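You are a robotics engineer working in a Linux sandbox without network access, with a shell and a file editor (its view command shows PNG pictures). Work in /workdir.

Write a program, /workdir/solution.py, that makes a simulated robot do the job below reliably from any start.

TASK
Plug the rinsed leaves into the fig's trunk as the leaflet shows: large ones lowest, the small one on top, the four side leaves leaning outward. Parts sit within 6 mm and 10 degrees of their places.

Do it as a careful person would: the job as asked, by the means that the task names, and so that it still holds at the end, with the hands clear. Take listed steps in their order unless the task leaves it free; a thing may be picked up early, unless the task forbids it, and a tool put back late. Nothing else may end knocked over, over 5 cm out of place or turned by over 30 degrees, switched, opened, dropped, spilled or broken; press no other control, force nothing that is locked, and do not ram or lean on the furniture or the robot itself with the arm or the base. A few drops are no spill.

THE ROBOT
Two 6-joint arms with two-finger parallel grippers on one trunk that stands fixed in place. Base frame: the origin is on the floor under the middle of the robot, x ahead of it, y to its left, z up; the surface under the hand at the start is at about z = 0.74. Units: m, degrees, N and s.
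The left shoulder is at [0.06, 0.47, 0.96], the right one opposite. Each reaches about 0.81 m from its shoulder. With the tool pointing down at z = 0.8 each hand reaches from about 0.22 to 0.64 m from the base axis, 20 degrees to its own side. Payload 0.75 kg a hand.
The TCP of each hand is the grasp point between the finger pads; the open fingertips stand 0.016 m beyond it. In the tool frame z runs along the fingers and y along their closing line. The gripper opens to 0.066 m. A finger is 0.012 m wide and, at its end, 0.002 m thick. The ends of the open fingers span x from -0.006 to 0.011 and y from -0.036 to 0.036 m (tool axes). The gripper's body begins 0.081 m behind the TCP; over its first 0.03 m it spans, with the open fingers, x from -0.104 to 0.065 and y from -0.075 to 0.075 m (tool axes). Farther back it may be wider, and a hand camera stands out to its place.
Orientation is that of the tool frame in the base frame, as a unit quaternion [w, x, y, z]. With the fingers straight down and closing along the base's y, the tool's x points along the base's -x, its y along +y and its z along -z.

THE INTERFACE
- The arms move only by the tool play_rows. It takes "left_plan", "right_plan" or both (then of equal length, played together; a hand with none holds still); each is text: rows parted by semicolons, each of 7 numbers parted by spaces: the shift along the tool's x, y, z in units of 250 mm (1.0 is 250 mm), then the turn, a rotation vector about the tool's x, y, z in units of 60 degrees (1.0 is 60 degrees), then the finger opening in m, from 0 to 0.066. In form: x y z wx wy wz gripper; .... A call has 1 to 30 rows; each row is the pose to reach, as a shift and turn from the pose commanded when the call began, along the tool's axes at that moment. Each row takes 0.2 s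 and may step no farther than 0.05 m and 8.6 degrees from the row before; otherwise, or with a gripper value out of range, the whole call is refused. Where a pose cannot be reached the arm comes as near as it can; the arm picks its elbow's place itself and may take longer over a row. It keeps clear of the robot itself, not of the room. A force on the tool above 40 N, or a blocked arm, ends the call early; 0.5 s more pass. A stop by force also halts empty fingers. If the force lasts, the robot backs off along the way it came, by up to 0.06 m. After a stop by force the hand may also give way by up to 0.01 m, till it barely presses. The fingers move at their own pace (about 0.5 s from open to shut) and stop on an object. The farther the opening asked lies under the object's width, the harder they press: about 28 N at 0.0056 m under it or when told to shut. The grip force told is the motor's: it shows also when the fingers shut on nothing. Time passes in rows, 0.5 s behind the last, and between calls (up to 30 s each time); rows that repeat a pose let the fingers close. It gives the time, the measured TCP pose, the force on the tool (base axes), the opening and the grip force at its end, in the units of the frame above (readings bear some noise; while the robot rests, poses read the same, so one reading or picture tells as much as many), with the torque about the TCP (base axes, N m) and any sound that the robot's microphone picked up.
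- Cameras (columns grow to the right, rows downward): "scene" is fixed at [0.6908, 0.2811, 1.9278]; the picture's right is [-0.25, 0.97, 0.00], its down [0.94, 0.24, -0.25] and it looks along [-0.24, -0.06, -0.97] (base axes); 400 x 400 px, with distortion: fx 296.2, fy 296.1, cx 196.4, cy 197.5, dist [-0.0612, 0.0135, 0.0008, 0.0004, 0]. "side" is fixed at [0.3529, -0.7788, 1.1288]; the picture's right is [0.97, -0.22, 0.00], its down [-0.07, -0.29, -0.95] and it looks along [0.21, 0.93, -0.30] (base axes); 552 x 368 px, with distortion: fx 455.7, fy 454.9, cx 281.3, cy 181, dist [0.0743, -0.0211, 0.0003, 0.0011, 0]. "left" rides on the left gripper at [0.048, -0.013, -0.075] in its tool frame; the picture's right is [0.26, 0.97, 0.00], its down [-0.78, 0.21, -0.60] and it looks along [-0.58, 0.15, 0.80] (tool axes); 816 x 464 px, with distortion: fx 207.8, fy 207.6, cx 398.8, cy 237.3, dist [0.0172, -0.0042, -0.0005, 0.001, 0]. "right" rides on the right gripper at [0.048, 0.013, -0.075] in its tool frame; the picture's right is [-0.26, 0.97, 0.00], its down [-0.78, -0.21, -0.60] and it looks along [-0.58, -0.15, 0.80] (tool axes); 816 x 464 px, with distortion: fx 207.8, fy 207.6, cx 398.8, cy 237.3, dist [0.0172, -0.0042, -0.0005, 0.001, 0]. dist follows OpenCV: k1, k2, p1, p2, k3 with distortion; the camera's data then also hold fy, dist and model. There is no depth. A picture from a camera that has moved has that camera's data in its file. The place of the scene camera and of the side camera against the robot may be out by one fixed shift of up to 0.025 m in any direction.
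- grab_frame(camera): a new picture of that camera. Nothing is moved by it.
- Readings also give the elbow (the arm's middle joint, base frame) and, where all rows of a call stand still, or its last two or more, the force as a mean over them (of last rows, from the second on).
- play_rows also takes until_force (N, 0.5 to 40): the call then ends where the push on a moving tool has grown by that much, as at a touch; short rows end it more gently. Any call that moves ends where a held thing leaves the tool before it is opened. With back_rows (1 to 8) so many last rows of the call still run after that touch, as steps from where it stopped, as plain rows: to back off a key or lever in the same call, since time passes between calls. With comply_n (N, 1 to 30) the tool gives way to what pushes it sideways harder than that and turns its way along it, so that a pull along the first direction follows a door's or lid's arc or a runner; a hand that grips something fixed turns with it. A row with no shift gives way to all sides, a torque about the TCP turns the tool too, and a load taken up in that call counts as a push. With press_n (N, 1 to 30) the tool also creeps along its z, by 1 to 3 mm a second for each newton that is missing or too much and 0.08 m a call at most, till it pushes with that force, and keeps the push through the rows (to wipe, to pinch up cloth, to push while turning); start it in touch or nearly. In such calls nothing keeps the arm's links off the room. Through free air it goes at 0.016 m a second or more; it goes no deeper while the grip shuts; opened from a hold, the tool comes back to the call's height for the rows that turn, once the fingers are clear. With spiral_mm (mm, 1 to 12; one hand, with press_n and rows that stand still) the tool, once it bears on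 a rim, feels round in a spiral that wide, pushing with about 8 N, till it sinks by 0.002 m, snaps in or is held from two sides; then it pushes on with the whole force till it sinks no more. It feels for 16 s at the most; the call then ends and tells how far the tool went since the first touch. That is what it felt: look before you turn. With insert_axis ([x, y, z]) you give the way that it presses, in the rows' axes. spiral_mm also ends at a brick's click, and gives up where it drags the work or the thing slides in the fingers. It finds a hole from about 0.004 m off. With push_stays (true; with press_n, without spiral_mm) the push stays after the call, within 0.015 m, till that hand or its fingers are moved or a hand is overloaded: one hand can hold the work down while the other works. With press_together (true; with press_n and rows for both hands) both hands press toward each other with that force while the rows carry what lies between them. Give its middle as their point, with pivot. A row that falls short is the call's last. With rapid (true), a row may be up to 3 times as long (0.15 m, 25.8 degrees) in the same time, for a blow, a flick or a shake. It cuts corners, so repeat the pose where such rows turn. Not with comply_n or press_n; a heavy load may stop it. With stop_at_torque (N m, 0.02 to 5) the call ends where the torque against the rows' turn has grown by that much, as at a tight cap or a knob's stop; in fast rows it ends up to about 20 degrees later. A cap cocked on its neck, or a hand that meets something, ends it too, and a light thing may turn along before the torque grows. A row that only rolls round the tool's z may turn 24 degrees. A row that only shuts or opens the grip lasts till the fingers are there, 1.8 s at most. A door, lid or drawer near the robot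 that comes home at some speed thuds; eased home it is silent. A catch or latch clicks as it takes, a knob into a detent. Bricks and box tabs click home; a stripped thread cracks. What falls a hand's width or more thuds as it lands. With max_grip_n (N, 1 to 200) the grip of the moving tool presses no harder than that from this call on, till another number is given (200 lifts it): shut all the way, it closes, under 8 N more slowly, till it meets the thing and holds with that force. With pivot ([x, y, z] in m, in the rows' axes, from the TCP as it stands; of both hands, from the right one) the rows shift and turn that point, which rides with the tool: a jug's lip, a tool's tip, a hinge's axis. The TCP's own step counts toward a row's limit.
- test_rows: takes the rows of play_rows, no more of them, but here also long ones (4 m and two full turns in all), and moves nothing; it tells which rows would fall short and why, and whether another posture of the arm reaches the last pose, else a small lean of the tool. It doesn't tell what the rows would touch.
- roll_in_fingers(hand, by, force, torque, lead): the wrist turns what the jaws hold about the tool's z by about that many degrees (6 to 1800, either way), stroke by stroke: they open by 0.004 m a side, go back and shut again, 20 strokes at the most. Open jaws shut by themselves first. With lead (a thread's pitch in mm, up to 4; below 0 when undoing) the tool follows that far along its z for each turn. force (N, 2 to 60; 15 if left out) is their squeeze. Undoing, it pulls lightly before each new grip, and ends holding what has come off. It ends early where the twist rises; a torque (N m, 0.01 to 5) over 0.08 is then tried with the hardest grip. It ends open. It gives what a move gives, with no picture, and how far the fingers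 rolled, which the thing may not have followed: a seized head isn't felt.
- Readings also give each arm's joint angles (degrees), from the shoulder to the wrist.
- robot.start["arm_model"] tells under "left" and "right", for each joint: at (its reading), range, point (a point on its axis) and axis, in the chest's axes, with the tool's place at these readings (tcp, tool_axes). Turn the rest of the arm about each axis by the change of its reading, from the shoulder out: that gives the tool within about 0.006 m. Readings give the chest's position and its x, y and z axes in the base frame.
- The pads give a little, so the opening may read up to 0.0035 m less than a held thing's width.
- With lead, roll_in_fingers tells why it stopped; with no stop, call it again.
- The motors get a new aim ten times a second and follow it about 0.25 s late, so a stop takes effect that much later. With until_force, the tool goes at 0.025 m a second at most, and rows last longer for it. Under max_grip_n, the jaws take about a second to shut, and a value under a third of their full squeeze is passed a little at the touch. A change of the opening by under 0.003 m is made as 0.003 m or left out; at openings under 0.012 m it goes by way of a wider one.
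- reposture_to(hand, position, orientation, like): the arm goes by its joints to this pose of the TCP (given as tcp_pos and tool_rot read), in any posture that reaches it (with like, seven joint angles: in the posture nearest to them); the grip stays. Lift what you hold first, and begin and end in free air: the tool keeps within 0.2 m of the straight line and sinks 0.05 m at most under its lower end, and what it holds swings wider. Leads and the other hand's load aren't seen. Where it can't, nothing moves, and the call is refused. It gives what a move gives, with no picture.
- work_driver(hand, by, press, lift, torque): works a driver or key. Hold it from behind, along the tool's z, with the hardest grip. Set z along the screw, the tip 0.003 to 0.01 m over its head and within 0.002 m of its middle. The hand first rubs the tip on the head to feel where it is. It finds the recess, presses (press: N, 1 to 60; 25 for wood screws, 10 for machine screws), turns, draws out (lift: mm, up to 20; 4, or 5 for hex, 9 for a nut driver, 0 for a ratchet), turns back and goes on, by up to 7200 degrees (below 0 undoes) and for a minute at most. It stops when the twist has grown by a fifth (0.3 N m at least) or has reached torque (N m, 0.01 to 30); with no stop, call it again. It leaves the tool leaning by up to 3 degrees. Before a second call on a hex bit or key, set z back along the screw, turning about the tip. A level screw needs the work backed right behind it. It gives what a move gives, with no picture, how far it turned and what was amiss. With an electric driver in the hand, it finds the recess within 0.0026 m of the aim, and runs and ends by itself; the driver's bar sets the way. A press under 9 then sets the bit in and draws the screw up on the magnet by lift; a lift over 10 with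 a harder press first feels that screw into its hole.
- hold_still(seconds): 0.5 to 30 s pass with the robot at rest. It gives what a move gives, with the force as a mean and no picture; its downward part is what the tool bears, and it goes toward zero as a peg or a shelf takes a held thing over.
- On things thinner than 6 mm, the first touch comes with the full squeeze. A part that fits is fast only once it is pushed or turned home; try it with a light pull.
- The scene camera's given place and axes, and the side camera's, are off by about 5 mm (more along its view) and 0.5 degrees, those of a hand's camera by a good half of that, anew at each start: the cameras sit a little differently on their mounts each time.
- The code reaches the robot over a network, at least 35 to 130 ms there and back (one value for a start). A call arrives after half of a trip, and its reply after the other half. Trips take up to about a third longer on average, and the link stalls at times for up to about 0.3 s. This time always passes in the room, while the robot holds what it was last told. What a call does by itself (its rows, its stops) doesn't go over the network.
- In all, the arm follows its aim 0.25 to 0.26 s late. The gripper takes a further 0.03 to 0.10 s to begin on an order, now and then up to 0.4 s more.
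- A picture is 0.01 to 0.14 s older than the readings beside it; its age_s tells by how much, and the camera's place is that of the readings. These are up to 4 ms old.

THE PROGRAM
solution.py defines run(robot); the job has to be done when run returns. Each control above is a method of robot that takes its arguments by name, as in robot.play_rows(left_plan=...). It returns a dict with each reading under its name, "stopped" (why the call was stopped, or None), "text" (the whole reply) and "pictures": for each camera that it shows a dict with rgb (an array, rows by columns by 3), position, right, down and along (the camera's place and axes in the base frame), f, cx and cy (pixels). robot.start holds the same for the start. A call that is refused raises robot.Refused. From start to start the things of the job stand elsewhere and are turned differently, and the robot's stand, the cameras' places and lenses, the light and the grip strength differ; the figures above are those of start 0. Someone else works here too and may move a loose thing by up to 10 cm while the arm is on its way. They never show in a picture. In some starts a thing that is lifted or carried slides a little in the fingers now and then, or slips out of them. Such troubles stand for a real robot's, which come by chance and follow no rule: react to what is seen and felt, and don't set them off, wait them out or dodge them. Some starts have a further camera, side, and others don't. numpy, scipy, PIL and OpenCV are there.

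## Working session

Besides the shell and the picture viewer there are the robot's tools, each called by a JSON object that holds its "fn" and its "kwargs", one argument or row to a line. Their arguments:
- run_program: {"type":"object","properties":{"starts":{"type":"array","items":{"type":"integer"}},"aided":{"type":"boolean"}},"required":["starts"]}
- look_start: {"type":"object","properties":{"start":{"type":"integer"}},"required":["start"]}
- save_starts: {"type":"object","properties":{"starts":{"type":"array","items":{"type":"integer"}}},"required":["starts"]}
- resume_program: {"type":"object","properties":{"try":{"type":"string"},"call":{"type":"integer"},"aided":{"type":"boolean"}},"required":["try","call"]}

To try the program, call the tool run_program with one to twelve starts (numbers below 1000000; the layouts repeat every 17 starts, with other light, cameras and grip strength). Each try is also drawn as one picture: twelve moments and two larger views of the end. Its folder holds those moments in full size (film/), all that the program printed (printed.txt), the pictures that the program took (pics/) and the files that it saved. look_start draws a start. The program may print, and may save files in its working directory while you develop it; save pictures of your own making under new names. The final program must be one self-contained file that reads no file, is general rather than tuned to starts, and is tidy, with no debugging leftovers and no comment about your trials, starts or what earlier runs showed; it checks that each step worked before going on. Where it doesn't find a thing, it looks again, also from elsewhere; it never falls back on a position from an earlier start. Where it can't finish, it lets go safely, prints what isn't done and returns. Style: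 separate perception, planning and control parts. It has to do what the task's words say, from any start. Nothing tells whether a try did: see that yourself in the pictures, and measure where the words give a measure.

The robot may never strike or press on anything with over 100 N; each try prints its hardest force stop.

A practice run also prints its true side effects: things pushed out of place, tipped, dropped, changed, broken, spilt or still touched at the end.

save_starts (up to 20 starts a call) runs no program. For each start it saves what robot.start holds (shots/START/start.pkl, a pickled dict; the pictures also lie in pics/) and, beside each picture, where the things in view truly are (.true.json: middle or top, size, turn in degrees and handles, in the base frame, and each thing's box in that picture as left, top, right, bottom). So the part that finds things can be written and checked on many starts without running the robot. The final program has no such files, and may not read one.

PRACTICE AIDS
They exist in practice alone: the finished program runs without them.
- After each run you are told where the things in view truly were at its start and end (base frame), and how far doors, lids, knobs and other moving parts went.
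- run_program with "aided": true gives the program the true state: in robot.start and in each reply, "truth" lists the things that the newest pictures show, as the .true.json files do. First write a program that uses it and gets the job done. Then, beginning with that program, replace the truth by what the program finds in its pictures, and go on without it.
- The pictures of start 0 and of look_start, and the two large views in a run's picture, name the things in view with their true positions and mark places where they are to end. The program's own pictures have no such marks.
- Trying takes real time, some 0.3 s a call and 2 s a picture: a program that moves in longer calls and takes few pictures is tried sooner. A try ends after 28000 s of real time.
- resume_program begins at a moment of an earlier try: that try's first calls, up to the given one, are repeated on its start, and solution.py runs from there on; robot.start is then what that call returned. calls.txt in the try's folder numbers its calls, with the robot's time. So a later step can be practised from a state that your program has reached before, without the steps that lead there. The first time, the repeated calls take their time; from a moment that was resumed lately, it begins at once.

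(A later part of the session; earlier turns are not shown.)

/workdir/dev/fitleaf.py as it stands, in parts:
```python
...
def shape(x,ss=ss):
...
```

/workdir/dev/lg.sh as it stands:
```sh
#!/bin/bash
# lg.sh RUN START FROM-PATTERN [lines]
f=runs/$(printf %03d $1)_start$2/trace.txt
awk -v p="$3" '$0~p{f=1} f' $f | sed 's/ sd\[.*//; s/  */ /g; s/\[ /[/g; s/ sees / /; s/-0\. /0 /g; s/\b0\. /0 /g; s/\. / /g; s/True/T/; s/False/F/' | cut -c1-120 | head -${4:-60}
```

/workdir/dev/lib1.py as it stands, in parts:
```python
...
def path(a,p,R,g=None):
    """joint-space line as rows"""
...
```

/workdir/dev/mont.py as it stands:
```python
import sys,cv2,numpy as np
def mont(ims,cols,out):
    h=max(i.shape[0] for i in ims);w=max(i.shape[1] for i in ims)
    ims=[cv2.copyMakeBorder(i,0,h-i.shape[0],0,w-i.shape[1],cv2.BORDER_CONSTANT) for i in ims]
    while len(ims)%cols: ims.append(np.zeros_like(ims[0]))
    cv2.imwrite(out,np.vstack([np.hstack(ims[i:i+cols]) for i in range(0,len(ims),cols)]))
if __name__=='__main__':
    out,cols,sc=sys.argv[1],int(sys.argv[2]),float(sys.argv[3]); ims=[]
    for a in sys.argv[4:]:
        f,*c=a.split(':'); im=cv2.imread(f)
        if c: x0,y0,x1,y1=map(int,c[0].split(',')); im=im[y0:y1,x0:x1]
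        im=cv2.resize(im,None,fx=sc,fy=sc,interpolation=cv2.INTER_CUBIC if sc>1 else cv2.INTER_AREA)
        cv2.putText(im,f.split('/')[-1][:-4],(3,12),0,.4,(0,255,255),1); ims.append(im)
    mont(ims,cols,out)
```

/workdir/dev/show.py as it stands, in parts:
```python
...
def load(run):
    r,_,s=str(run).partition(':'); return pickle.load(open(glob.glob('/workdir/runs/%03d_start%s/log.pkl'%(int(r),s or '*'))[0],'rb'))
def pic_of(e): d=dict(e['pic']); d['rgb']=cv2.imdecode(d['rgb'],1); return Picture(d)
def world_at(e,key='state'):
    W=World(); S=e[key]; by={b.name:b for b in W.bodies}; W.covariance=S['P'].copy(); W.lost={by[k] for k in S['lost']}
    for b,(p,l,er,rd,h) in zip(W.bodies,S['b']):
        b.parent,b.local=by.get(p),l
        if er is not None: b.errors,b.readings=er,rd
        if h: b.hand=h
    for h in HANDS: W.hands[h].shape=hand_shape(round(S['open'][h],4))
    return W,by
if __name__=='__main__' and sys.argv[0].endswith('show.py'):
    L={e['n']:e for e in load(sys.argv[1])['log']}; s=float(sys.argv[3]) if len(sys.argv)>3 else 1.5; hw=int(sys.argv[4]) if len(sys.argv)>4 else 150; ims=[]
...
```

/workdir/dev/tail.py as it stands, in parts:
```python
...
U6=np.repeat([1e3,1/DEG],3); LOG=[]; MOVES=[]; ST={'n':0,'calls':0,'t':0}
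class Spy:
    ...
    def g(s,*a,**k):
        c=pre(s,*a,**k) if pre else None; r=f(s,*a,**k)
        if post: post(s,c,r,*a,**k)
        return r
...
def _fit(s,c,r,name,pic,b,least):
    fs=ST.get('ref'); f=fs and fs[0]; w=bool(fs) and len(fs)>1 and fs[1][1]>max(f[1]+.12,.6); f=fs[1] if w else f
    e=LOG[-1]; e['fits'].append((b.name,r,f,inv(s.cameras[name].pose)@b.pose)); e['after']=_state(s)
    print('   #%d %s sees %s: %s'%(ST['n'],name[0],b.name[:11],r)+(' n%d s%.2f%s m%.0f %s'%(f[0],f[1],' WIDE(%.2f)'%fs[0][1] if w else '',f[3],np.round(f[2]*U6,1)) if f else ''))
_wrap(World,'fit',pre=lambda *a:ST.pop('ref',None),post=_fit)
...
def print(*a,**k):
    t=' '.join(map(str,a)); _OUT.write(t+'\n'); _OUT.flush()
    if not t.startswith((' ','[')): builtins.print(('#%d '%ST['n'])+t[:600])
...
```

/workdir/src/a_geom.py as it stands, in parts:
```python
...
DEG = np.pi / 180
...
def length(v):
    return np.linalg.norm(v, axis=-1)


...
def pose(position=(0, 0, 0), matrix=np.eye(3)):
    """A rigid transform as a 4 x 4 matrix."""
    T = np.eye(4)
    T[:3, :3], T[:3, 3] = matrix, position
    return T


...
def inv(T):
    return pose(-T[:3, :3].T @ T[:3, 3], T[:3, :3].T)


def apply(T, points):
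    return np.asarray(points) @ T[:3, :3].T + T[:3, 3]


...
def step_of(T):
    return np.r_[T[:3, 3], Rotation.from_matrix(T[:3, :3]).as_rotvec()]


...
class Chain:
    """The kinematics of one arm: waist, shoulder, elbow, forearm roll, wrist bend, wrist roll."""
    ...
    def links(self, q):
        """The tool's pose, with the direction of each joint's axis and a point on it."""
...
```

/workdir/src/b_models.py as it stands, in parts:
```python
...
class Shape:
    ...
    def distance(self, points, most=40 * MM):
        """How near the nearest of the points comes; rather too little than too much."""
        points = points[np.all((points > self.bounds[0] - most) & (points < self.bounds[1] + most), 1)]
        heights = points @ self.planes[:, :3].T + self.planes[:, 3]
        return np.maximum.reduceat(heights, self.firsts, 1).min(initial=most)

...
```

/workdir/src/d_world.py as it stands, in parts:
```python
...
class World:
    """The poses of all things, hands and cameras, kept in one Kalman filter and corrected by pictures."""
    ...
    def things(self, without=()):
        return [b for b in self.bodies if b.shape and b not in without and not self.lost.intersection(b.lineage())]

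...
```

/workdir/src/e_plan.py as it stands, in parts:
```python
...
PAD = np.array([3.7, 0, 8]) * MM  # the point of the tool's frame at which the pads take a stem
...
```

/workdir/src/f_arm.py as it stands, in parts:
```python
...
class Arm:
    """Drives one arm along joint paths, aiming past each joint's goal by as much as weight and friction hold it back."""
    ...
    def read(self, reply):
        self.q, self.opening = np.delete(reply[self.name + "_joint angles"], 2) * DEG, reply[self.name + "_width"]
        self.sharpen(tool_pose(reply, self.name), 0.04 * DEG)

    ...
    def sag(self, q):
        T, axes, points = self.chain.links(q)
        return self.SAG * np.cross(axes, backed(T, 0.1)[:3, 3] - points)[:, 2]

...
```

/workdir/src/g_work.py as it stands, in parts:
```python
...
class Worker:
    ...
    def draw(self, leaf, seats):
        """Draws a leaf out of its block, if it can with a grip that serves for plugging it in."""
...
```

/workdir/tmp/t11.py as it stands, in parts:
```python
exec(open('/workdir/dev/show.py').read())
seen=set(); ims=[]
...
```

```bash
cd /workdir; dev/lg.sh 24 24 't582 .*draw' 75
```

```text
[c400 t582 r727 cpu69] draw medium leaf of the short block
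 [c400 t582 r727 cpu69] take right medium leaf of the short block short block
 [c400 t582 r727 cpu69] travel right
 #169 r short block: T n246 s0.96 m1 [-0.6 0 1 -0.1 0.1 1.7]
 glide r [-0.2 -0.2 -0.8 0.1] F [-3 -2 3.]
 #170 r short block: T n261 s0.91 m0 [0.6 0.4 0.5 0 -0.1 0 ]
 glide r [-0.1 -0.4 -1.1 0.1] F [-3 -1 3.]
 #171 r short block: T n264 s0.92 m0 [-0.2 0.3 0 0 0 0 ]
 glide r [0.5 0.5 -1.5 0.2] F [-3 -2 4.]
 #172 r short block: T n265 s0.88 m0 [0.1 0.2 0.4 0 -0.1 0 ]
 grip r 0 -> 0.007
 glide r [-0.9 -0.3 0 0.4] F [4 2 -4.]
 #173 r medium leaf: T n85 s0.90 m1 [0.2 0.7 -0.5 -0.9 0.1 -1.2]
 #173 r short block: T n78 s1.00 m1 [-0.7 -0.1 -0.5 0.1 0.1 -0.2]
[c412 t605 r747 cpu71] hand_over medium leaf of the short block
 [c412 t605 r747 cpu71] travel right
 [c413 t612 r755 cpu72] take left medium leaf of the short block medium leaf of the short block
 [c413 t612 r755 cpu72] travel left
 #174 l medium leaf: F n136 s0.40 m7 [12.1 -0.3 7.7 -2.6 -0.7 2 ]
 #174 l right hand: T n172 s0.53 m1 [0.8 3.7 -5 -1.3 -1.1 -0.6]
 #175 r medium leaf: T n91 s0.74 WIDE(0.24) m4 [3.4 -2 -3.2 -4 14.9 6.7]
 #175 r left hand: None
 held az -4 pitch 10 roll 6 pad [-7.2 1.3 15.1]
 glide l [-0.2 0.6 0.6 0.1] F [0 0 -5.]
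 #176 l medium leaf: T n162 s0.46 m7 [4.6 -3.5 -1.2 3 1.8 -2.5]
 #176 l right hand: T n117 s0.55 m2 [0.2 0.5 -1.1 0.9 0.2 -0.1]
 #177 r medium leaf: T n89 s0.71 m0 [-0.1 0 0 0.1 0 0.6]
 #177 r left hand: T n60 s0.88 m11 [0.6 2 0.8 1.3 -0.4 -0.4]
 held az -2 pitch 11 roll 5 pad [-8.2 1.6 15.1]
 glide l [0.3 0.1 1.1 0.5] F [0 0 -4.]
 settle [0.4 -1.1 1.7 0.4] x1 [0.3 0.4 -0.6 0.3]
 #178 l medium leaf: T n168 s0.45 m1 [0.9 -0.1 0.1 0.2 0 -0.1]
 #178 l right hand: T n102 s0.47 m1 [0.1 0.3 -0.5 0.2 -0.1 0 ]
 #179 r medium leaf: T n88 s0.65 m0 [-0.2 0 0 0 0 0.2]
 #179 r left hand: T n94 s0.89 m4 [0.3 0.5 -0.3 0.7 -0.3 -0.4]
 held az -1 pitch 11 roll 5 pad [-8.4 1.6 15.1]
 glide l [1 0 0.2 0.2] F [-2 4 2.]
 settle [1.1 -1.3 1.1 0.1] x1 [0.2 0.8 -0.2 0.3]
 #180 l medium leaf: T n177 s0.42 m0 [0.2 -0.1 0.1 0 0 -0.1]
 #180 l right hand: T n88 s0.42 m1 [0.1 0.2 -0.4 0.2 -0.2 0 ]
 #181 r medium leaf: T n89 s0.65 m0 [-0.2 0.1 0 0 0 0.1]
 #181 r left hand: T n133 s0.85 m3 [-0.1 -0.1 0.1 0.4 -0.1 -0.5]
 held az -1 pitch 11 roll 5 pad [-8.4 1.6 15 ]
 settle [0.7 1.3 -0.2 0.4] x2 [-0.6 -0.3 -0.1 0.6]
 #182 l medium leaf: T n182 s0.41 m1 [0.2 -0.4 0 0.2 0 -0.2]
 #182 l right hand: F n83 s0.29 m1 [0.1 0.1 -0.3 0.1 -0.1 0 ]
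 #183 r medium leaf: T n88 s0.63 m0 [-0.1 0 0 0 0 0.1]
 #183 r left hand: T n134 s0.83 m2 [-0.1 -0.3 0.1 0.2 0 -0.3]
 held az -1 pitch 11 roll 5 pad [-8.3 1.6 15 ]
 settle [-0.3 -0.7 1 0.7] x1 [0 -0.5 0.1 0.7]
 #184 l medium leaf: T n185 s0.39 m0 [-0.1 -0.2 -0.1 0 0.1 -0.1]
 #184 l right hand: T n83 s0.33 m1 [0.1 0.2 -0.2 0.2 -0.1 0 ]
 #185 r medium leaf: T n89 s0.64 m0 [-0.1 0 0 0 0 0.1]
 #185 r left hand: T n142 s0.85 m1 [-0.1 -0.2 -0.1 0.2 0.1 -0.2]
 held az -1 pitch 11 roll 5 pad [-8.3 1.6 15 ]
 settle [0.5 -0.9 0.8 0.8] x1 [0.1 0 -0.3 0.5]
 grip l 0 -> 0.0
 [c436 t637 r796 cpu76] let_go left
 grip l 0.018000000000000002 -> 0.018
 glide l [0.7 0.3 -0.6 0.3] F [2 -6 -5.]
 glide l [-0.4 -0.7 0.5 0.5] F [1 -4 -4.]
Trying again: the left hand missed the medium leaf of the short block.
[c439 t643 r802 cpu76] recover 
 [c439 t643 r802 cpu76] withdraw left
 [c439 t643 r802 cpu76] rest left
 [c441 t649 r807 cpu76] withdraw right
 [c441 t649 r807 cpu76] rest right
 [c443 t656 r812 cpu76] withdraw left
 [c443 t656 r812 cpu76] rest left
 [c444 t656 r813 cpu76] withdraw right
 [c444 t656 r813 cpu76] rest right
[c445 t657 r813 cpu76] survey 
 #186 s pot: T n200 s0.77 m0 [-0.2 0.3 -0.1 0.1 0.1 0 ]
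 #186 s long block: T n99 s0.81 m0 [-0.2 0.2 -0.3 0 0.1 0 ]
 #186 s short block: T n43 s0.91 m0 [-0.1 -0.1 0 0 0 0 ]
```

```bash
cd /workdir; python3 dev/show.py 24:24 173,174,175,184,185,188 2.2 105; dev/lg.sh 24 24 't657 .*survey' 48
```

```text
[c445 t657 r813 cpu76] survey 
 #186 s pot: T n200 s0.77 m0 [-0.2 0.3 -0.1 0.1 0.1 0 ]
 #186 s long block: T n99 s0.81 m0 [-0.2 0.2 -0.3 0 0.1 0 ]
 #186 s short block: T n43 s0.91 m0 [-0.1 -0.1 0 0 0 0 ]
[c446 t657 r814 cpu76] plant medium leaf of the short block
[c446 t657 r814 cpu76] shift_pot 
[c446 t657 r814 cpu76] hand_over medium leaf of the short block
 [c446 t657 r815 cpu76] travel right
 [c447 t664 r820 cpu76] take left medium leaf of the short block medium leaf of the short block
 [c447 t664 r820 cpu76] travel left
 #187 l medium leaf: F n103 s0.25 m4 [-5.4 -10.2 12.3 2.8 -3.4 -1 ]
 #187 l right hand: T n234 s0.69 m1 [0.8 0.9 -3.1 -0.4 -0.3 2.2]
 #188 r medium leaf: T n111 s0.75 WIDE(0.42) m8 [-1 0 -1.3 2.3 28.2 4.9]
 #188 r left hand: None
 held az -6 pitch -18 roll 4 pad [-13.9 3.1 10.9]
 glide l [0.2 0.6 0.5 0.3] F [-3 4 -1.]
 #189 l medium leaf: T n149 s0.90 m27 [-17.1 4.1 -7.7 3.2 4.3 -12.9]
 #189 l right hand: T n186 s0.65 WIDE(0.47) m10 [-0.3 -0.4 5.8 -3.4 -0.1 1 ]
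 #190 r medium leaf: T n99 s0.72 m1 [0.2 -0.3 0.1 -0.1 -0.3 0.5]
 #190 r left hand: T n34 s0.79 WIDE(0.63) m1 [1.1 -0.7 1.2 -0.7 -0.9 -0.3]
 held az 8 pitch -21 roll 3 pad [-10.5 -0.6 12.9]
 glide l [1.3 1.3 0.3 0.2] F [-3 5 -2.]
 #191 l medium leaf: T n152 s0.90 m3 [-4.6 -1.6 -0.5 0.8 -0.3 -0.7]
 #191 l right hand: T n154 s0.71 WIDE(0.47) m8 [-1.5 1 4.2 -1.5 0.9 1.8]
 #192 r medium leaf: T n86 s0.63 m1 [-0.2 -0.1 0.1 0.1 0 0.1]
 #192 r left hand: T n49 s0.80 WIDE(0.57) m10 [1 4.8 4.7 0.7 -1.2 -0.5]
 held az 9 pitch -21 roll 3 pad [-10 -0.7 13.1]
 glide l [0.9 0.1 -0.4 0.2] F [0 0 2.]
 #193 l medium leaf: T n154 s0.75 m14 [-6.2 -0.7 -2 0.6 -1.1 -1.2]
 #193 l right hand: T n123 s0.70 WIDE(0.39) m10 [-1.6 0.9 2.8 -1.8 0.1 2.6]
 #194 r medium leaf: T n48 s0.54 m0 [0.1 -0.1 0 0 0 0 ]
 #194 r left hand: T n65 s0.94 WIDE(0.48) m11 [1.8 2.9 1.6 1 -2.9 -0.7]
 held az 10 pitch -21 roll 3 pad [-9.5 -0.8 13.4]
 settle [-0.1 -0.7 -1.3 2.8] x1 [0.9 0 -0.5 0.3]
 #195 l medium leaf: T n151 s0.85 WIDE(0.72) m2 [-3.5 -0.1 -1.5 -0.3 0.1 -10.2]
 #195 l right hand: T n117 s0.58 m2 [0.1 0.5 1.2 0.6 0.1 1 ]
 #196 r medium leaf: T n34 s0.55 m0 [0 0.1 -0.4 0 0.2 0 ]
 #196 r left hand: T n63 s0.95 m9 [1.5 -0.1 0.2 0.1 -1.5 0.1]
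 held az 19 pitch -21 roll 3 pad [-6.1 -1.4 14.7]
 settle [0.1 1.5 -3.1 10 ] x2 [0.7 0.2 0.3 0.8]
 #197 l medium leaf: T n159 s0.84 m1 [-0.9 1.1 -0.4 -0.3 0.3 0.3]
 #197 l right hand: T n118 s0.81 WIDE(0.65) m7 [2.4 1.1 0.1 2.2 -0.5 0.9]
 #198 r medium leaf: T n32 s0.82 WIDE(0.61) m0 [-0.5 0.9 0.4 4 2.1 0.7]
 #198 r left hand: T n61 s0.90 m6 [2.9 -0.5 -2.2 0.9 -2.1 -0.4]
 held az 20 pitch -22 roll -2 pad [-6.1 -1.2 14.1]
 settle [-2.6 0.2 0.6 3.1] x2 [-0.6 0.4 -0.2 0.4]
 grip l 0 -> 0.0043
 [c469 t689 r860 cpu80] let_go right
```

View /workdir/tmp/a.png

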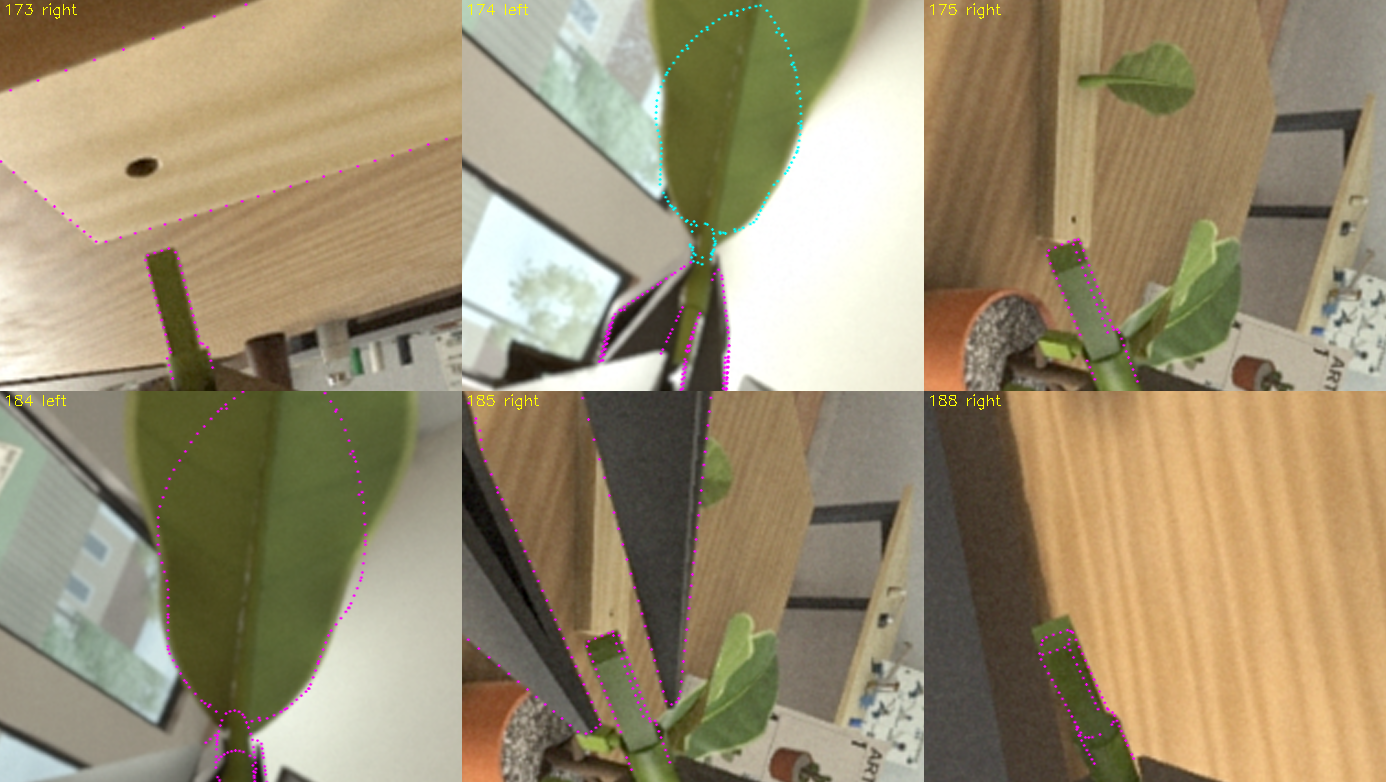

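```bash
cd /workdir; cat > dev/st1.py <<'EOF'
"""st1.py RUN: statistics of fits"""
exec(open('/workdir/dev/show.py').read().split("if __name__")[0])
import collections
run=int(sys.argv[1]); S=collections.defaultdict(list)
for d in sorted(glob.glob('/workdir/runs/%03d_start*'%run)):
    s=d.split('start')[-1]
    if not os.path.exists(d+'/log.pkl'): continue
    L=load(f'{run}:{s}')['log']; names=[b.name for b in World().bodies]
    for e in L:
        for name,r,f,T in e['fits']:
            if not f: continue
            k=names.index(name); par=e['state']['b'][k][0]
            if 'leaf' in name:
                kind='leaf own' if par==e['name']+' hand' else 'leaf other' if par and 'hand' in par else 'leaf pot '+('scene' if e['name']=='scene' else 'hand') if par=='pot' else 'leaf free'
                if kind=='leaf own':
                    a,b=e['state']['b'][k][1],e['after']['b'][k][1]; st=step_of(pose(-PAD)@b@inv(a)@pose(PAD))*U6
                    if length(st[:3])>2.5 or length(st[3:])>6 or f[1]<.6: print(s,e['n'],name[:6],r,'n%d s%.2f'%f[:2],np.round(st,1))
            else: kind=('hand own' if name==e['name']+' hand' else 'hand other') if 'hand' in name else name.split()[-1]+(' scene' if e['name']=='scene' else ' hand')
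            S[kind].append(f[1])
for k,v in sorted(S.items()): print(k,len(v),np.round(np.percentile(v,[0,1,5,25,50,75]),2))
EOF
grep -n "U6\|import" dev/off.py; python3 dev/st1.py 24
```

```text
1:import sys,pickle,json,time,glob,types
5:from mont import mont
20:    import osTraceback (most recent call last):
  File "/workdir/dev/st1.py", line 7, in <module>
    if not os.path.exists(d+'/log.pkl'): continue
           ^^
NameError: name 'os' is not defined. Did you mean: 's'? Or did you forget to import 'os'?
```

```bash
cd /workdir; cat dev/off.py | head -30; sed -i '1a import os' dev/off.py; echo 'U6=np.repeat([1e3,1/DEG],3); np.set_printoptions(precision=2,suppress=True,linewidth=200)' >> dev/off.py; python3 dev/st1.py 24
```

```text
import sys,pickle,json,time,glob,types
sys.path.insert(0,'/workdir/dev')
for f in sorted(glob.glob('/workdir/src/[a-z]_*.py')): exec(compile(open(f).read(),f,'exec'))
np.set_printoptions(precision=2,suppress=True,linewidth=200)
from mont import mont
def draw(pic,sets,crop=None,s=2,gamma=1):
    im=cv2.resize((255*(pic.image[...,::-1]/255)**gamma).astype('uint8'),None,fx=s,fy=s,interpolation=cv2.INTER_CUBIC)
    for U,col in sets:
        for u in U:
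            if abs(u).max()<3000: cv2.circle(im,tuple((((u+.5)*s-.5)*16).astype(int)),12,col,-1,cv2.LINE_AA,4)
    if crop is not None: x0,y0,x1,y1=[max(0,int(v)) for v in crop]; im=im[int(y0*s):int(y1*s),int(x0*s):int(x1*s)]
    return im
def start(n): return pickle.load(open(f'/workdir/shots/{n}/start.pkl','rb'))
def truth(n): 
    d={}
    for f in glob.glob(f'/workdir/shots/{n}/pics/*.true.json'):
        for t in json.load(open(f))['things']: d[(t['name'],tuple(t['centre']))]=t
    return list(d.values())
def world_of(n):
    import os
    st=start(n); W=World(); f=f'/workdir/tmp/w{n}.pkl'
    for h in HANDS: W.note_arm(h,np.delete(st[h+'_joint angles'],2)*DEG,st[h+'_width'])
    if not os.path.exists(f):
        pic=Picture(st['pictures']['scene']); W.place(W.cameras['scene'],None,pic.pose,spread(15,.6))
        for b in [W.pot]+W.blocks: W.seek('scene',pic,b,[.5,0],[.25,.48])
        d=[t for t in truth(n) if t['name'].startswith('pot')][0]['centre']-W.pot.pose[:3,3]; d[2]=0
        pickle.dump([upright([*(b.pose[:3,3]+d)[:2],TABLE],heading(b.pose)) for b in [W.pot]+W.blocks],open(f,'wb'))
    for b,T in zip([W.pot]+W.blocks,pickle.load(open(f,'rb'))): W.place(b,None,T,spread(1,1))
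    W.lost=set()
    for h in HANDS:
17 67 large  True n80 s0.77 [-1.5 -0.2  4.8  5.5 22.7  3.4]
17 69 large  True n75 s0.45 [-0.2 -0.3 -0.5 -0.2 -0.1  0.2]
17 71 large  True n83 s0.57 [-0.  -0.  -0.1 -0.2  0.1 -0.1]
17 73 large  True n74 s0.51 [ 0.  0. -0. -0.  0. -0.]
17 114 medium True n103 s0.85 [ 2.5  1.1  0.7  1.  -1.1  0.6]
17 266 small  True n130 s0.79 [-2.1 -0.  -1.6  1.   0.7  0.3]
18 32 large  True n104 s0.93 [ 0.5 -1.1  2.3 -1.3  6.1 -0.3]
18 132 medium True n67 s0.94 [ 1.9 -0.6 -1.9 -0.6 -2.7  1.2]
19 19 large  True n99 s0.87 [-1.3  0.4  1.4 -5.8 -0.4 -2.1]
19 171 medium True n59 s0.86 [ 2.3  0.8 -0.2  0.2 -5.5  5.7]
20 194 small  True n75 s0.93 [-1.7  1.1  2.7 -5.   0.1 -4.8]
20 213 small  True n106 s0.59 [ 0.   0.   0.   0.  -0.   0.1]
20 222 small  True n97 s0.77 [-3.   3.2  0.5 -1.7  0.9 -0.1]
20 228 small  True n121 s0.81 [-1.4  0.4  1.1 -3.1 -8.1 -0.9]
23 59 large  True n76 s0.89 [-0.5  0.1 -1.9  6.6 -1.8  2.1]
23 200 small  True n130 s0.79 [ 1.9 -0.4 -1.3  4.2 -3.7  4.1]
24 87 large  True n137 s0.55 [ 0.1 -0.4 -0.  -0.1  1.5 -0.4]
24 89 large  True n140 s0.86 [ 1.2 -0.3 -2.7 -2.2 -1.9 -4.8]
24 104 large  True n70 s1.00 [ 2.3 -0.2  1.2 11.1  1.7  0.2]
24 117 large  True n76 s0.67 [ 1.7  3.  -1.2  0.1  4.9 -3. ]
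24 147 medium True n102 s0.83 [ 1.5 -2.5  0.2 -2.6 -1.1  0.3]
24 175 medium True n91 s0.74 [ 0.5 -1.1  7.6 -4.2 15.1 -6.1]
24 188 medium True n111 s0.75 [-2.3 -0.7  6.7 -2.8 28.6  0.9]
24 194 medium True n48 s0.54 [ 0.  -0.1  0.   0.   0.1  0. ]
24 196 medium True n34 s0.55 [ 0.2 -0.1  0.2  0.4 -0.1  1.2]
24 201 medium True n138 s0.77 [-2.1  0.5  1.4  0.3  0.9  1.9]
24 203 medium True n135 s0.80 [-1.7  0.  -1.9  1.1 12.9 -5.3]
25 42 large  True n103 s0.88 [ 2.8  0.4  2.4 -2.8 -3.1  0.6]
25 44 large  True n120 s0.84 [ 0.9  0.   5.4 -0.6 -0.9  1.7]
25 60 large  True n96 s0.91 [-1.7  0.6 -0.9  8.1  3.4  1.5]
25 62 large  True n103 s0.92 [ 0.3 -0.3 -0.1  6.  -4.2  1.6]
25 86 large  True n41 s0.88 [ -0.3  -0.2  -0.1 -17.5   1.4   1.9]
25 91 large  True n55 s0.82 [-3.   1.3 -0.4 -1.5 -0.9  2.2]
25 104 medium True n103 s0.93 [-1.4  0.5  7.  -2.3 18.7 -0.6]
25 114 medium True n108 s0.92 [-0.2  2.8 -0.5 -0.5  0.8  0.6]
25 131 medium True n66 s0.86 [-0.7  0.4  3.2 -2.1 -2.5  0.6]
25 146 medium True n96 s0.78 [ 0.3 -0.8  5.7  1.3 20.2 -1.5]
25 159 medium True n126 s0.72 [-0.5 -0.3  3.1 -0.4  7.5 -1.2]
25 165 medium True n101 s0.55 [-0.   0.   0.   0.1 -0.  -0. ]
25 207 small  True n64 s0.93 [-1.9  0.4  1.7  2.1 -0.5  0.3]
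26 134 medium True n69 s0.69 [-0.7  2.1  1.2 -0.1 -0.1  1.5]
26 218 small  True n145 s0.83 [ 3.2  0.   2.2 -1.1 -1.2 -1.8]
27 169 medium True n65 s0.59 [0. 0. 0. 0. 0. 0.]
28 97 large  True n78 s0.81 [-0.  -0.4  1.7  4.5 10.5 -6.6]
block hand 343 [0.58 0.62 0.73 0.83 0.89 0.93]
block scene 209 [0.28 0.36 0.66 0.84 0.89 0.94]
hand other 1300 [0.1  0.21 0.35 0.56 0.73 0.89]
hand own 48 [0.85 0.86 0.86 0.89 0.91 0.94]
leaf other 934 [0.25 0.43 0.67 0.84 0.88 0.92]
leaf own 1145 [0.45 0.62 0.73 0.84 0.89 0.93]
leaf pot hand 118 [0.43 0.48 0.63 0.82 0.88 0.94]
leaf pot scene 65 [0.52 0.57 0.63 0.82 0.88 0.91]
pot hand 869 [0.54 0.71 0.79 0.87 0.91 0.95]
pot scene 102 [0.56 0.63 0.65 0.75 0.79 0.83]
```

```bash
cd /workdir; python3 dev/show.py 24:17 223,224,225,226,233,234 2.2 105; python3 - <<'EOF'
exec(open('/workdir/dev/show.py').read().split("if __name__")[0])
D=load('24:17'); e=[e for e in D['log'] if e['n']==223][0]; print(e['q']['right']/DEG, e['call'])
EOF
```

```text
[  24.22   51.09   68.97 -100.02  -87.07   60.6 ] 520
```

View /workdir/tmp/a.png

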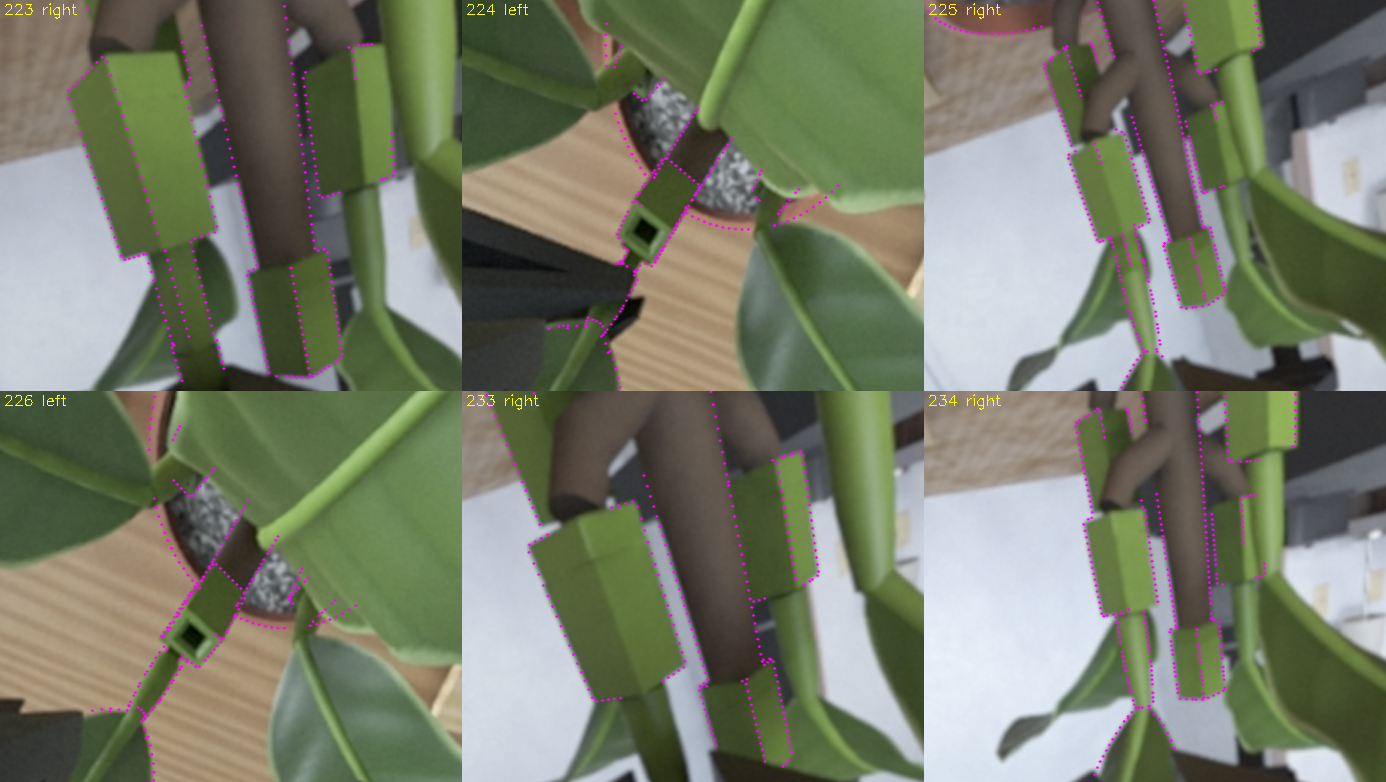

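```bash
cd /workdir; cat > dev/st2.py <<'EOF'
"""st2.py RUN: entering and pushing"""
import sys,glob,re,numpy as np
for d in sorted(glob.glob('/workdir/runs/%03d_start*'%int(sys.argv[1]))):
    L=open(d+'/trace.txt').read().split('\n'); blocks=[]
    for l in L:
        if l.startswith('['): blocks.append([l])
        elif blocks: blocks[-1].append(l)
    for k,b in enumerate(blocks):
        if ' push_home' not in b[0]: continue
        en=blocks[k-1] if ' enter' in blocks[k-1][0] else []
        num=lambda s:np.array(s.split(),float)
        seats=[[num(x) for x in re.findall(r'\[(.*?)\]',l)] for l in en if 'in seat' in l]
        dips=[s for s in seats if s[1][2]<1.6]
        gl=[]
        for l in b:
            if 'let_go' in l: break
            if 'glide' in l: x=re.findall(r'\[(.*?)\]',l); gl.append((num(x[0]),num(x[1])))
        push=[3,8,14,22]; st=sum(int(x) for l in en for x in re.findall(r' x(\d) ',l))
        lf=[l for l in b if 'leaf' in l and 'sees' in l]; z=[re.findall(r'\[(.*?)\]',l)[0].split()[2] for l in lf if '[' in l]
        print(d[-2:],b[0].split('push_home ')[1][:1]+b[0].split()[-2][0],'looks%d dips%d settles%d'%(len(seats),len(dips),st),'tip',seats[-1][1] if seats else '', 'tilt',seats[-1][0][3:5] if seats else '','|',' '.join('%.0f(%.0fN)'%(g[0][2]-p,g[1][2]) for g,p in zip(gl[:-1],push)),'| z',z[:1])
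EOF
python3 dev/st2.py 24 | sed 's/  */ /g; s/\[ /[/g'
```

```text
17 ll looks4 dips1 settles4 tip [0.6 0.3 -4.6] tilt [-0.3 -0.9] | -1(5N) | z ['0.5']
17 ls looks4 dips1 settles9 tip [0.6 -0.4 -2.4] tilt [-0.4 -0.7] | -1(5N) | z ['0.5']
17 ml looks3 dips1 settles2 tip [0.1 -0.5 -4.7] tilt [-1.1 -0.4] | -1(5N) | z ['-0.8']
17 ms looks22 dips6 settles68 tip [0.6 -0.5 -2. ] tilt [-2.1 -0.2] | 15(19N) 11(22N) 9(26N) 8(29N) | z ['9.2']
17 ms looks0 dips0 settles0 tip tilt | 8(5N) 8(13N) 8(18N) 7(22N) | z ['0.4']
17 sl looks4 dips1 settles11 tip [-0.1 0.6 -7. ] tilt [-0.6 -1.6] | -1(1N) | z ['1.']
18 ll looks3 dips1 settles2 tip [0.6 -0.2 -8.8] tilt [-0.6 -0.9] | -1(6N) | z ['-0.1']
18 ls looks3 dips1 settles1 tip [0. 0.2 -9. ] tilt [-0.4 -0.3] | 1(8N) | z ['-0.6']
18 ml looks4 dips1 settles5 tip [-0.2 0.3 -7.2] tilt [1.3 0.9] | -1(-1N) | z ['0.2']
18 ms looks4 dips1 settles5 tip [0.1 0.1 -7.8] tilt [1.1 -0.7] | 1(7N) | z ['-0.7']
18 sl looks3 dips1 settles2 tip [-0.7 -0.7 -6.5] tilt [1.8 1. ] | -1(0N) | z ['-1.6']
19 ll looks4 dips1 settles5 tip [0.3 -0.2 -4.6] tilt [1.6 -0.2] | -0(5N) | z ['-0.8']
19 ls looks3 dips1 settles2 tip [-0.3 -0.8 -2.1] tilt [-1. -0.6] | 0(5N) | z ['-0.2']
19 ml looks4 dips1 settles7 tip [0.2 -0.5 -2.7] tilt [0.5 0.1] | 0(4N) | z ['-0.6']
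19 ms looks3 dips1 settles2 tip [0.4 0.3 -5.8] tilt [0.1 -0.2] | -0(4N) | z ['1.5']
19 sl looks4 dips1 settles5 tip [0.5 -0.9 -2.9] tilt [0.7 0.1] | 2(6N) 0(8N) | z ['-0.4']
20 ll looks3 dips1 settles2 tip [0.2 0.5 -6.9] tilt [1.3 0.1] | 0(4N) | z ['1.2']
20 ls looks3 dips1 settles2 tip [0.1 0.4 -6.6] tilt [2.3 0.7] | 0(6N) | z ['0.6']
20 ml looks3 dips1 settles2 tip [0.2 -0.4 -5.7] tilt [-0.3 0.1] | 0(5N) | z ['-0.3']
20 ms looks3 dips1 settles1 tip [-0.7 0.8 -4.4] tilt [0.2 -0.2] | 1(4N) | z ['0.3']
20 sl looks8 dips2 settles20 tip [-0.3 0.9 -1.9] tilt [0.2 1. ] | 3(1N) 0(8N) | z ['-0.3']
21 ll looks3 dips1 settles8 tip [0.5 0.4 -7.7] tilt [0.1 -0.8] | 0(6N) | z ['0.8']
21 ls looks3 dips1 settles1 tip [0.6 -0.6 -4.9] tilt [-0.6 -2.1] | 0(6N) | z ['0.7']
21 ml looks4 dips1 settles6 tip [-0.7 -0.9 -6. ] tilt [0.1 -1.3] | 0(6N) | z ['-0.7']
21 ms looks4 dips1 settles11 tip [-0.7 -0.4 -2. ] tilt [-0.5 0.6] | 2(2N) 0(6N) | z ['0.6']
21 sl looks4 dips1 settles14 tip [0.1 0.1 -5.5] tilt [-2. -1.6] | 0(2N) | z ['1.2']
22 ll looks3 dips1 settles2 tip [-0.1 0.3 -4.6] tilt [1.6 0. ] | -0(3N) | z ['0.']
22 ls looks4 dips1 settles6 tip [0.6 -0.6 -8.1] tilt [-0.9 0.2] | -2(6N) | z ['-0.4']
22 ml looks3 dips1 settles1 tip [0.1 -0.5 -5.1] tilt [-0.4 -1.5] | -1(5N) | z ['-0.4']
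22 ms looks4 dips1 settles7 tip [-1. 1.6 -8. ] tilt [-0.1 1.2] | 0(4N) | z ['-0.3']
22 sl looks4 dips1 settles2 tip [1.1 0.9 -5.4] tilt [-3.4 -0.8] | 6(3N) 3(8N) -1(13N) | z ['2.6']
23 ll looks3 dips1 settles5 tip [0.8 -0.1 -4.2] tilt [0.4 0.8] | 0(5N) | z ['-0.1']
23 ls looks3 dips1 settles1 tip [-0.1 0.2 -4.9] tilt [0.2 0.3] | 0(4N) | z ['-0.1']
23 ml looks3 dips1 settles2 tip [-0.1 -0.2 -5.8] tilt [-2.3 0.2] | -0(5N) | z ['0.1']
23 ms looks4 dips1 settles2 tip [-0. 0.1 -7.8] tilt [0.3 -1.1] | 2(6N) 1(10N) 2(13N) 1(18N) | z ['0.9']
23 sl looks3 dips1 settles3 tip [-0.7 -0.8 -4.4] tilt [0.2 2.1] | -0(4N) | z ['0.']
24 ll looks8 dips2 settles17 tip [0.3 0.3 -4.3] tilt [-0.6 -0.6] | 0(4N) | z ['-0.1']
24 ls looks8 dips2 settles15 tip [1. -2.2 -3.1] tilt [0.4 -0.2] | 6(8N) 4(10N) -2(13N) | z ['0.']
24 ml looks3 dips1 settles2 tip [0.3 -0.3 -4.1] tilt [0.4 -0.4] | 0(4N) | z ['0.6']
24 ms looks4 dips1 settles7 tip [-0.4 -1. -1.8] tilt [-0.1 -0.6] | 0(2N) | z ['0.9']
24 sl looks4 dips1 settles19 tip [-0.5 0.6 -2.1] tilt [-2. -0.8] | 4(0N) 0(10N) | z ['-0.5']
25 ll looks4 dips1 settles7 tip [-0.3 0.3 -5.2] tilt [-0.8 1.5] | -1(4N) | z ['0.3']
25 ls looks4 dips1 settles11 tip [-0.3 -0.1 -3.5] tilt [-1. 2.5] | 1(6N) | z ['0.']
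25 ml looks4 dips1 settles4 tip [0.2 0.4 -4.6] tilt [0. -0.9] | -1(4N) | z ['0.3']
25 ms looks4 dips1 settles4 tip [-0.6 0.7 -2.5] tilt [-0.7 0.7] | 3(4N) 1(4N) | z ['-0.']
25 sl looks3 dips1 settles4 tip [0.6 -0.1 -2.4] tilt [-1.1 -0.5] | -1(0N) | z ['-0.2']
26 ll looks3 dips1 settles3 tip [0.1 0.2 -3.7] tilt [-1. 0.7] | 1(6N) 1(9N) 1(10N) 1(17N) | z ['-1.1']
26 ls looks3 dips1 settles4 tip [0.2 -0.1 -2.4] tilt [-0.1 1.4] | -0(5N) | z ['-0.9']
26 ml looks3 dips1 settles2 tip [0.3 -0.5 -6.5] tilt [-1.3 -1.2] | -0(3N) | z ['-0.4']
26 ms looks4 dips1 settles7 tip [-0.2 -0.1 -7.5] tilt [-0.4 -1.5] | -0(4N) | z ['0.5']
26 sl looks4 dips1 settles15 tip [0.2 0.1 -2.8] tilt [-2.9 -1.5] | -1(0N) | z ['1.4']
27 ll looks4 dips1 settles5 tip [0.3 -0.1 -7.5] tilt [1.8 -0.8] | -1(5N) | z ['-0.1']
27 ls looks3 dips1 settles1 tip [0.3 -0. -8. ] tilt [0.1 -1.3] | 0(3N) | z ['-0.5']
27 ml looks4 dips1 settles3 tip [-0. 0. -6.3] tilt [0.5 -0.6] | -0(6N) | z ['0.2']
27 ms looks20 dips5 settles37 tip [-0.1 -0.2 -5.2] tilt [0.2 -0.6] | 6(7N) 1(7N) | z ['0.6']
27 sl looks4 dips1 settles8 tip [0.4 0.6 -7.1] tilt [1. -1.] | -1(3N) | z ['-0.3']
27 ml looks0 dips0 settles0 tip tilt | 3(-1N) 3(7N) 3(10N) 4(13N) | z ['1.']
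28 ll looks4 dips1 settles9 tip [0.3 0.2 -5.2] tilt [0.2 -1.5] | 0(4N) | z ['1.5']
28 ls looks4 dips1 settles9 tip [0.2 0.2 -6.8] tilt [1.8 0.3] | -0(6N) | z ['0.3']
28 ml looks3 dips1 settles1 tip [0.3 -0.4 -5.8] tilt [-0.8 -0.8] | 0(4N) | z ['-0.3']
28 ms looks3 dips1 settles1 tip [-0.1 -0.3 -6.1] tilt [-1.3 0.6] | 1(4N) | z ['-0.5']
28 sl looks3 dips1 settles3 tip [-0.2 0.4 -5.8] tilt [0.1 0.3] | -0(2N) | z ['-0.4']
```

```bash
cd /workdir; cat > tmp/m1.py <<'EOF'
exec(open('/workdir/dev/show.py').read().split("if __name__")[0])
D=load(sys.argv[1]); e=[e for e in D['log'] if e['n']==int(sys.argv[2])][0]; h=sys.argv[3]; M=[m for m in D['moves'] if m[0]==h]
k=min(range(len(M)),key=lambda i:length(M[i][3]-e['q'][h]))
class A: SAG=Arm.SAG; chain=Chain(h)
for m in M[k-2:k+int(sys.argv[4])]:
    _,q0,path,q1,aim,free=m
    print('want',(path[-1]-q0)/DEG,'got',(q1-q0)/DEG,'lead',(aim-q1-Arm.sag(A,q1))/DEG,'' if free else 'C')
EOF
python3 tmp/m1.py 24:17 187 right 30 | sed 's/  */ /g; s/\[ /[/g'
```

```text
want [0. 0. 0. 0. -0.46 0. ] got [-0.01 -0.01 0.03 0. -0.46 -0.02] lead [-0.01 -0.09 0.1 0.01 -0.28 0.05] 
want [0. 1.28 0. 0. 0. 0. ] got [-0.41 0.93 -0.12 0.29 -0.17 1.02] lead [0.39 0.89 0.24 -0.28 0.04 -0.99] C
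want [0. -0.69 0. 0. 0. 0. ] got [-0.08 -0.35 -0.03 -0.02 0.04 0.01] lead [0.07 -1.09 0.15 0.04 -0.18 0.02] C
want [0. 0. 1.67 2.31 0. -3.32] got [-0.42 0.02 1.76 2.43 0.04 -2.02] lead [0.4 -0.12 0.38 0.06 -0.18 -1.47] 
want [0.48 0. 0. 0. 0. -1.03] got [0.01 -0.01 -0.03 -0.01 -0.02 -0.12] lead [0.61 -0.09 0.14 0. -0.11 -1.23] 
want [0.47 0. 0. 0. 0. -0.87] got [0.02 -0.02 -0.01 -0.06 -0. 0.01] lead [0.71 -0.08 0.11 0.05 -0.14 -1.35] 
want [0.46 0. 0. 0. 0. -0.99] got [0.01 -0.03 -0.02 0.06 0.01 -0.12] lead [0.81 -0.07 0.13 -0.07 -0.15 -1.48] 
want [0.44 0. 0. 0. 0. -0.51] got [0.02 -0.04 0.04 0.03 -0. -0.08] lead [0.9 -0.06 0.06 -0.03 -0.14 -1.2 ] 
want [0.42 0. 0. 0. 0. -0.52] got [0.03 -0.01 0. -0.04 -0.02 -0.01] lead [0.97 -0.09 0.1 0.03 -0.12 -1.38] 
want [0.39 0. 0. 0. 0. -0.68] got [-0.01 -0.06 0.19 0.04 -0.03 -0.12] lead [1.08 -0.04 -0.08 -0.04 -0.11 -1.57] 
want [0.39 0. 0. 0. 0. -1.38] got [0.03 -0.01 0. 0.18 -0.08 -0.5 ] lead [1.15 -0.09 0.1 -0.18 -0.06 -2.03] 
want [0.28 0. 0. 0. 0. -0.81] got [-0.06 0.05 -0.06 0.09 -0.07 -0.37] lead [1.21 -0.15 0.16 -0.1 -0.07 -1.74] 
want [0.33 0. 0. 0. 0. -0.28] got [0.04 -0.01 -0.04 -0.03 -0.03 -0.02] lead [1.25 -0.09 0.14 0.03 -0.11 -1.66] 
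want [0.29 0. 0. 0. 0. -0.29] got [0.06 -0. 0.01 0.05 -0.03 0. ] lead [1.26 -0.1 0.1 -0.06 -0.11 -1.76] 
want [0.21 0.19 0. 0. 0. -0.66] got [0.07 0.01 -0.01 0.11 -0.06 -0. ] lead [1.23 0.72 0.11 -0.12 -0.08 -2.19] 
want [0. 0.59 0. 0.74 -0.5 -1.18] got [-0.02 0.1 0.01 1.06 -0.61 -1.28] lead [0.8 1.08 0.09 -0.17 -0.18 -1.6 ] 
want [0.19 0. 0. -1.42 0.67 0. ] got [0.03 0.01 -0.02 -0.97 0.12 0.48] lead [1.29 0.03 0.12 -0.66 0.58 -1.65] 
want [0. 0.49 0. 0.66 0. -0.27] got [-0.04 0.09 -0. 0.8 -0.03 -0. ] lead [0.84 1.12 0.11 -0.14 0.02 -1.93] 
want [0.19 0. 0. -1.05 0.56 0. ] got [0.03 -0.01 -0.1 -0.91 0.23 0.61] lead [1.32 0.13 0.2 -0.48 0.49 -1.83] 
want [0. 0.47 0. 0.54 0. -0.4 ] got [-0.07 0.13 -0.12 0.61 0.01 -0.24] lead [0.91 1.15 0.22 -0.13 0.05 -1.89] 
want [0.19 0. 0. -0.92 0. -1.38] got [-0.03 -0. 0.09 -0.72 -0.02 -0.01] lead [1.42 0.19 0.01 -0.59 0.08 -3.15] 
want [0.19 0. 0. 0. 0. -1.32] got [-0. -0.03 0.02 -0.03 -0.03 -0.19] lead [1.45 0.22 0.08 -0.24 0.09 -3.04] 
want [0.19 0.13 0. 0. 0. -1.58] got [0. -0.02 -0. -0.11 -0.07 -0.34] lead [1.49 1.04 0.11 -0.16 0.13 -3.32] 
want [0.23 0. 0. 0. 0.4 0. ] got [0.02 -0. -0.1 0. 0.36 0.45] lead [1.55 0.22 0.2 -0.27 0.29 -2.07] 
want [0.2 0. 0. 0. 0. 0. ] got [0.08 -0. -0.01 -0.05 -0.06 0.28] lead [1.52 0.22 0.11 -0.22 0.13 -1.9 ] 
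want [0. 0.46 0. 0.77 -0.36 -0.81] got [-0.07 0.42 -0.23 0.67 -0.68 -0.11] lead [1.09 0.97 0.34 -0. 0.2 -2.92] 
want [0.09 0.16 0. 0. 0. -1.34] got [-0.01 0.04 -0.02 0.04 -0.02 -0.18] lead [1.53 1.06 0.13 -0.29 0.15 -3.53] 
want [0. 1.41 0. 0. 0. 0. ] got [-0.47 0.85 -0.05 0.39 -0.22 1.6 ] lead [1.51 1.53 0.16 -0.64 0.35 -3.45] C
want [0. -0.43 0. 0. 0. 0. ] got [0.23 -0.39 -0.03 -0.14 0.09 -0.38] lead [0.81 -0.52 0.13 -0.1 0.04 -1.47] C
want [0.22 0. 0. -0.24 0. -2.14] got [-0.06 0.04 -0.05 -0.15 -0.02 -0.64] lead [1.73 0.2 0.15 -0.51 0.15 -4.02] 
want [0.27 0. 0. 0. 0. -1.15] got [0.02 -0.03 -0.05 0.07 -0.05 -0.31] lead [1.78 0.27 0.15 -0.34 0.18 -3.52] 
want [0.27 0. 0. -0.25 0. -1.28] got [-0. -0.02 -0.03 -0.16 -0.07 -0.3 ] lead [1.86 0.26 0.13 -0.54 0.2 -3.81] 
```

```bash
cd /workdir; ls runs/024_start17/film; cat > dev/full.py <<'EOF'
exec(open('/workdir/dev/show.py').read().split("if __name__")[0])
L={e['n']:e for e in load(sys.argv[1])['log']}; s=float(sys.argv[3]) if len(sys.argv)>3 else .85
ims=[draw(pic_of(L[n]),[(f[4],(255,0,255) if r else (255,255,0)) for _,r,f,_ in L[n]['fits'] if f],None,s,.7) for n in map(int,sys.argv[2].split(','))]
mont(ims,max(1,1400//max(i.shape[1] for i in ims)),'/workdir/tmp/a.png')
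EOF
python3 dev/full.py 24:17 191,192; python3 - <<'EOF'
exec(open('/workdir/dev/show.py').read().split("if __name__")[0])
for run,n in (('24:17',192),):
    e=[e for e in load(run)['log'] if e['n']==n][0]; W,by=world_at(e,'after')
    h=W.hands['right']; T,el,wr=h.links(h.parent.readings); print(T.round(3),el,wr, W.pot.pose[:3,3])
    for b in W.things([h]): print(b.name, round(h.shape.distance(apply(inv(T)@b.pose,b.shape.cloud),.2)*1e3,1))
    print(apply(T,h.shape.cloud).min(0),apply(T,h.shape.cloud).max(0))
    o=W.hands['left']; print(o.links(o.parent.readings))
EOF
```

```text
00_0s.png
01_48s.png
02_107s.png
03_160s.png
04_216s.png
05_302s.png
06_452s.png
07_607s.png
08_749s.png
09_850s.png
10_996s.png
11_1039s.png
[[ 0.06 -0.9  -0.44  0.46]
 [-0.08 -0.45  0.89 -0.08]
 [-0.99 -0.02 -0.1   0.93]
 [ 0.    0.    0.    1.  ]] [ 0.31 -0.36  1.1 ] [ 0.55 -0.25  0.95] [ 0.43 -0.07  0.74]
left hand 38.9
pot 12.2
long block 151.0
large leaf of the long block 29.6
small leaf of the long block 183.4
medium leaf of the long block 40.9
short block 108.7
large leaf of the short block -6.6
medium leaf of the short block 0.0
[ 0.42 -0.3   0.87] [ 0.59 -0.06  1.05]
(array([[-0.91,  0.06,  0.4 ,  0.43],
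       [-0.03,  0.98, -0.22, -0.04],
       [-0.41, -0.21, -0.89,  0.98],
       [ 0.  ,  0.  ,  0.  ,  1.  ]]), array([0.19, 0.26, 1.14]), array([0.35, 0.  , 1.16]))
```

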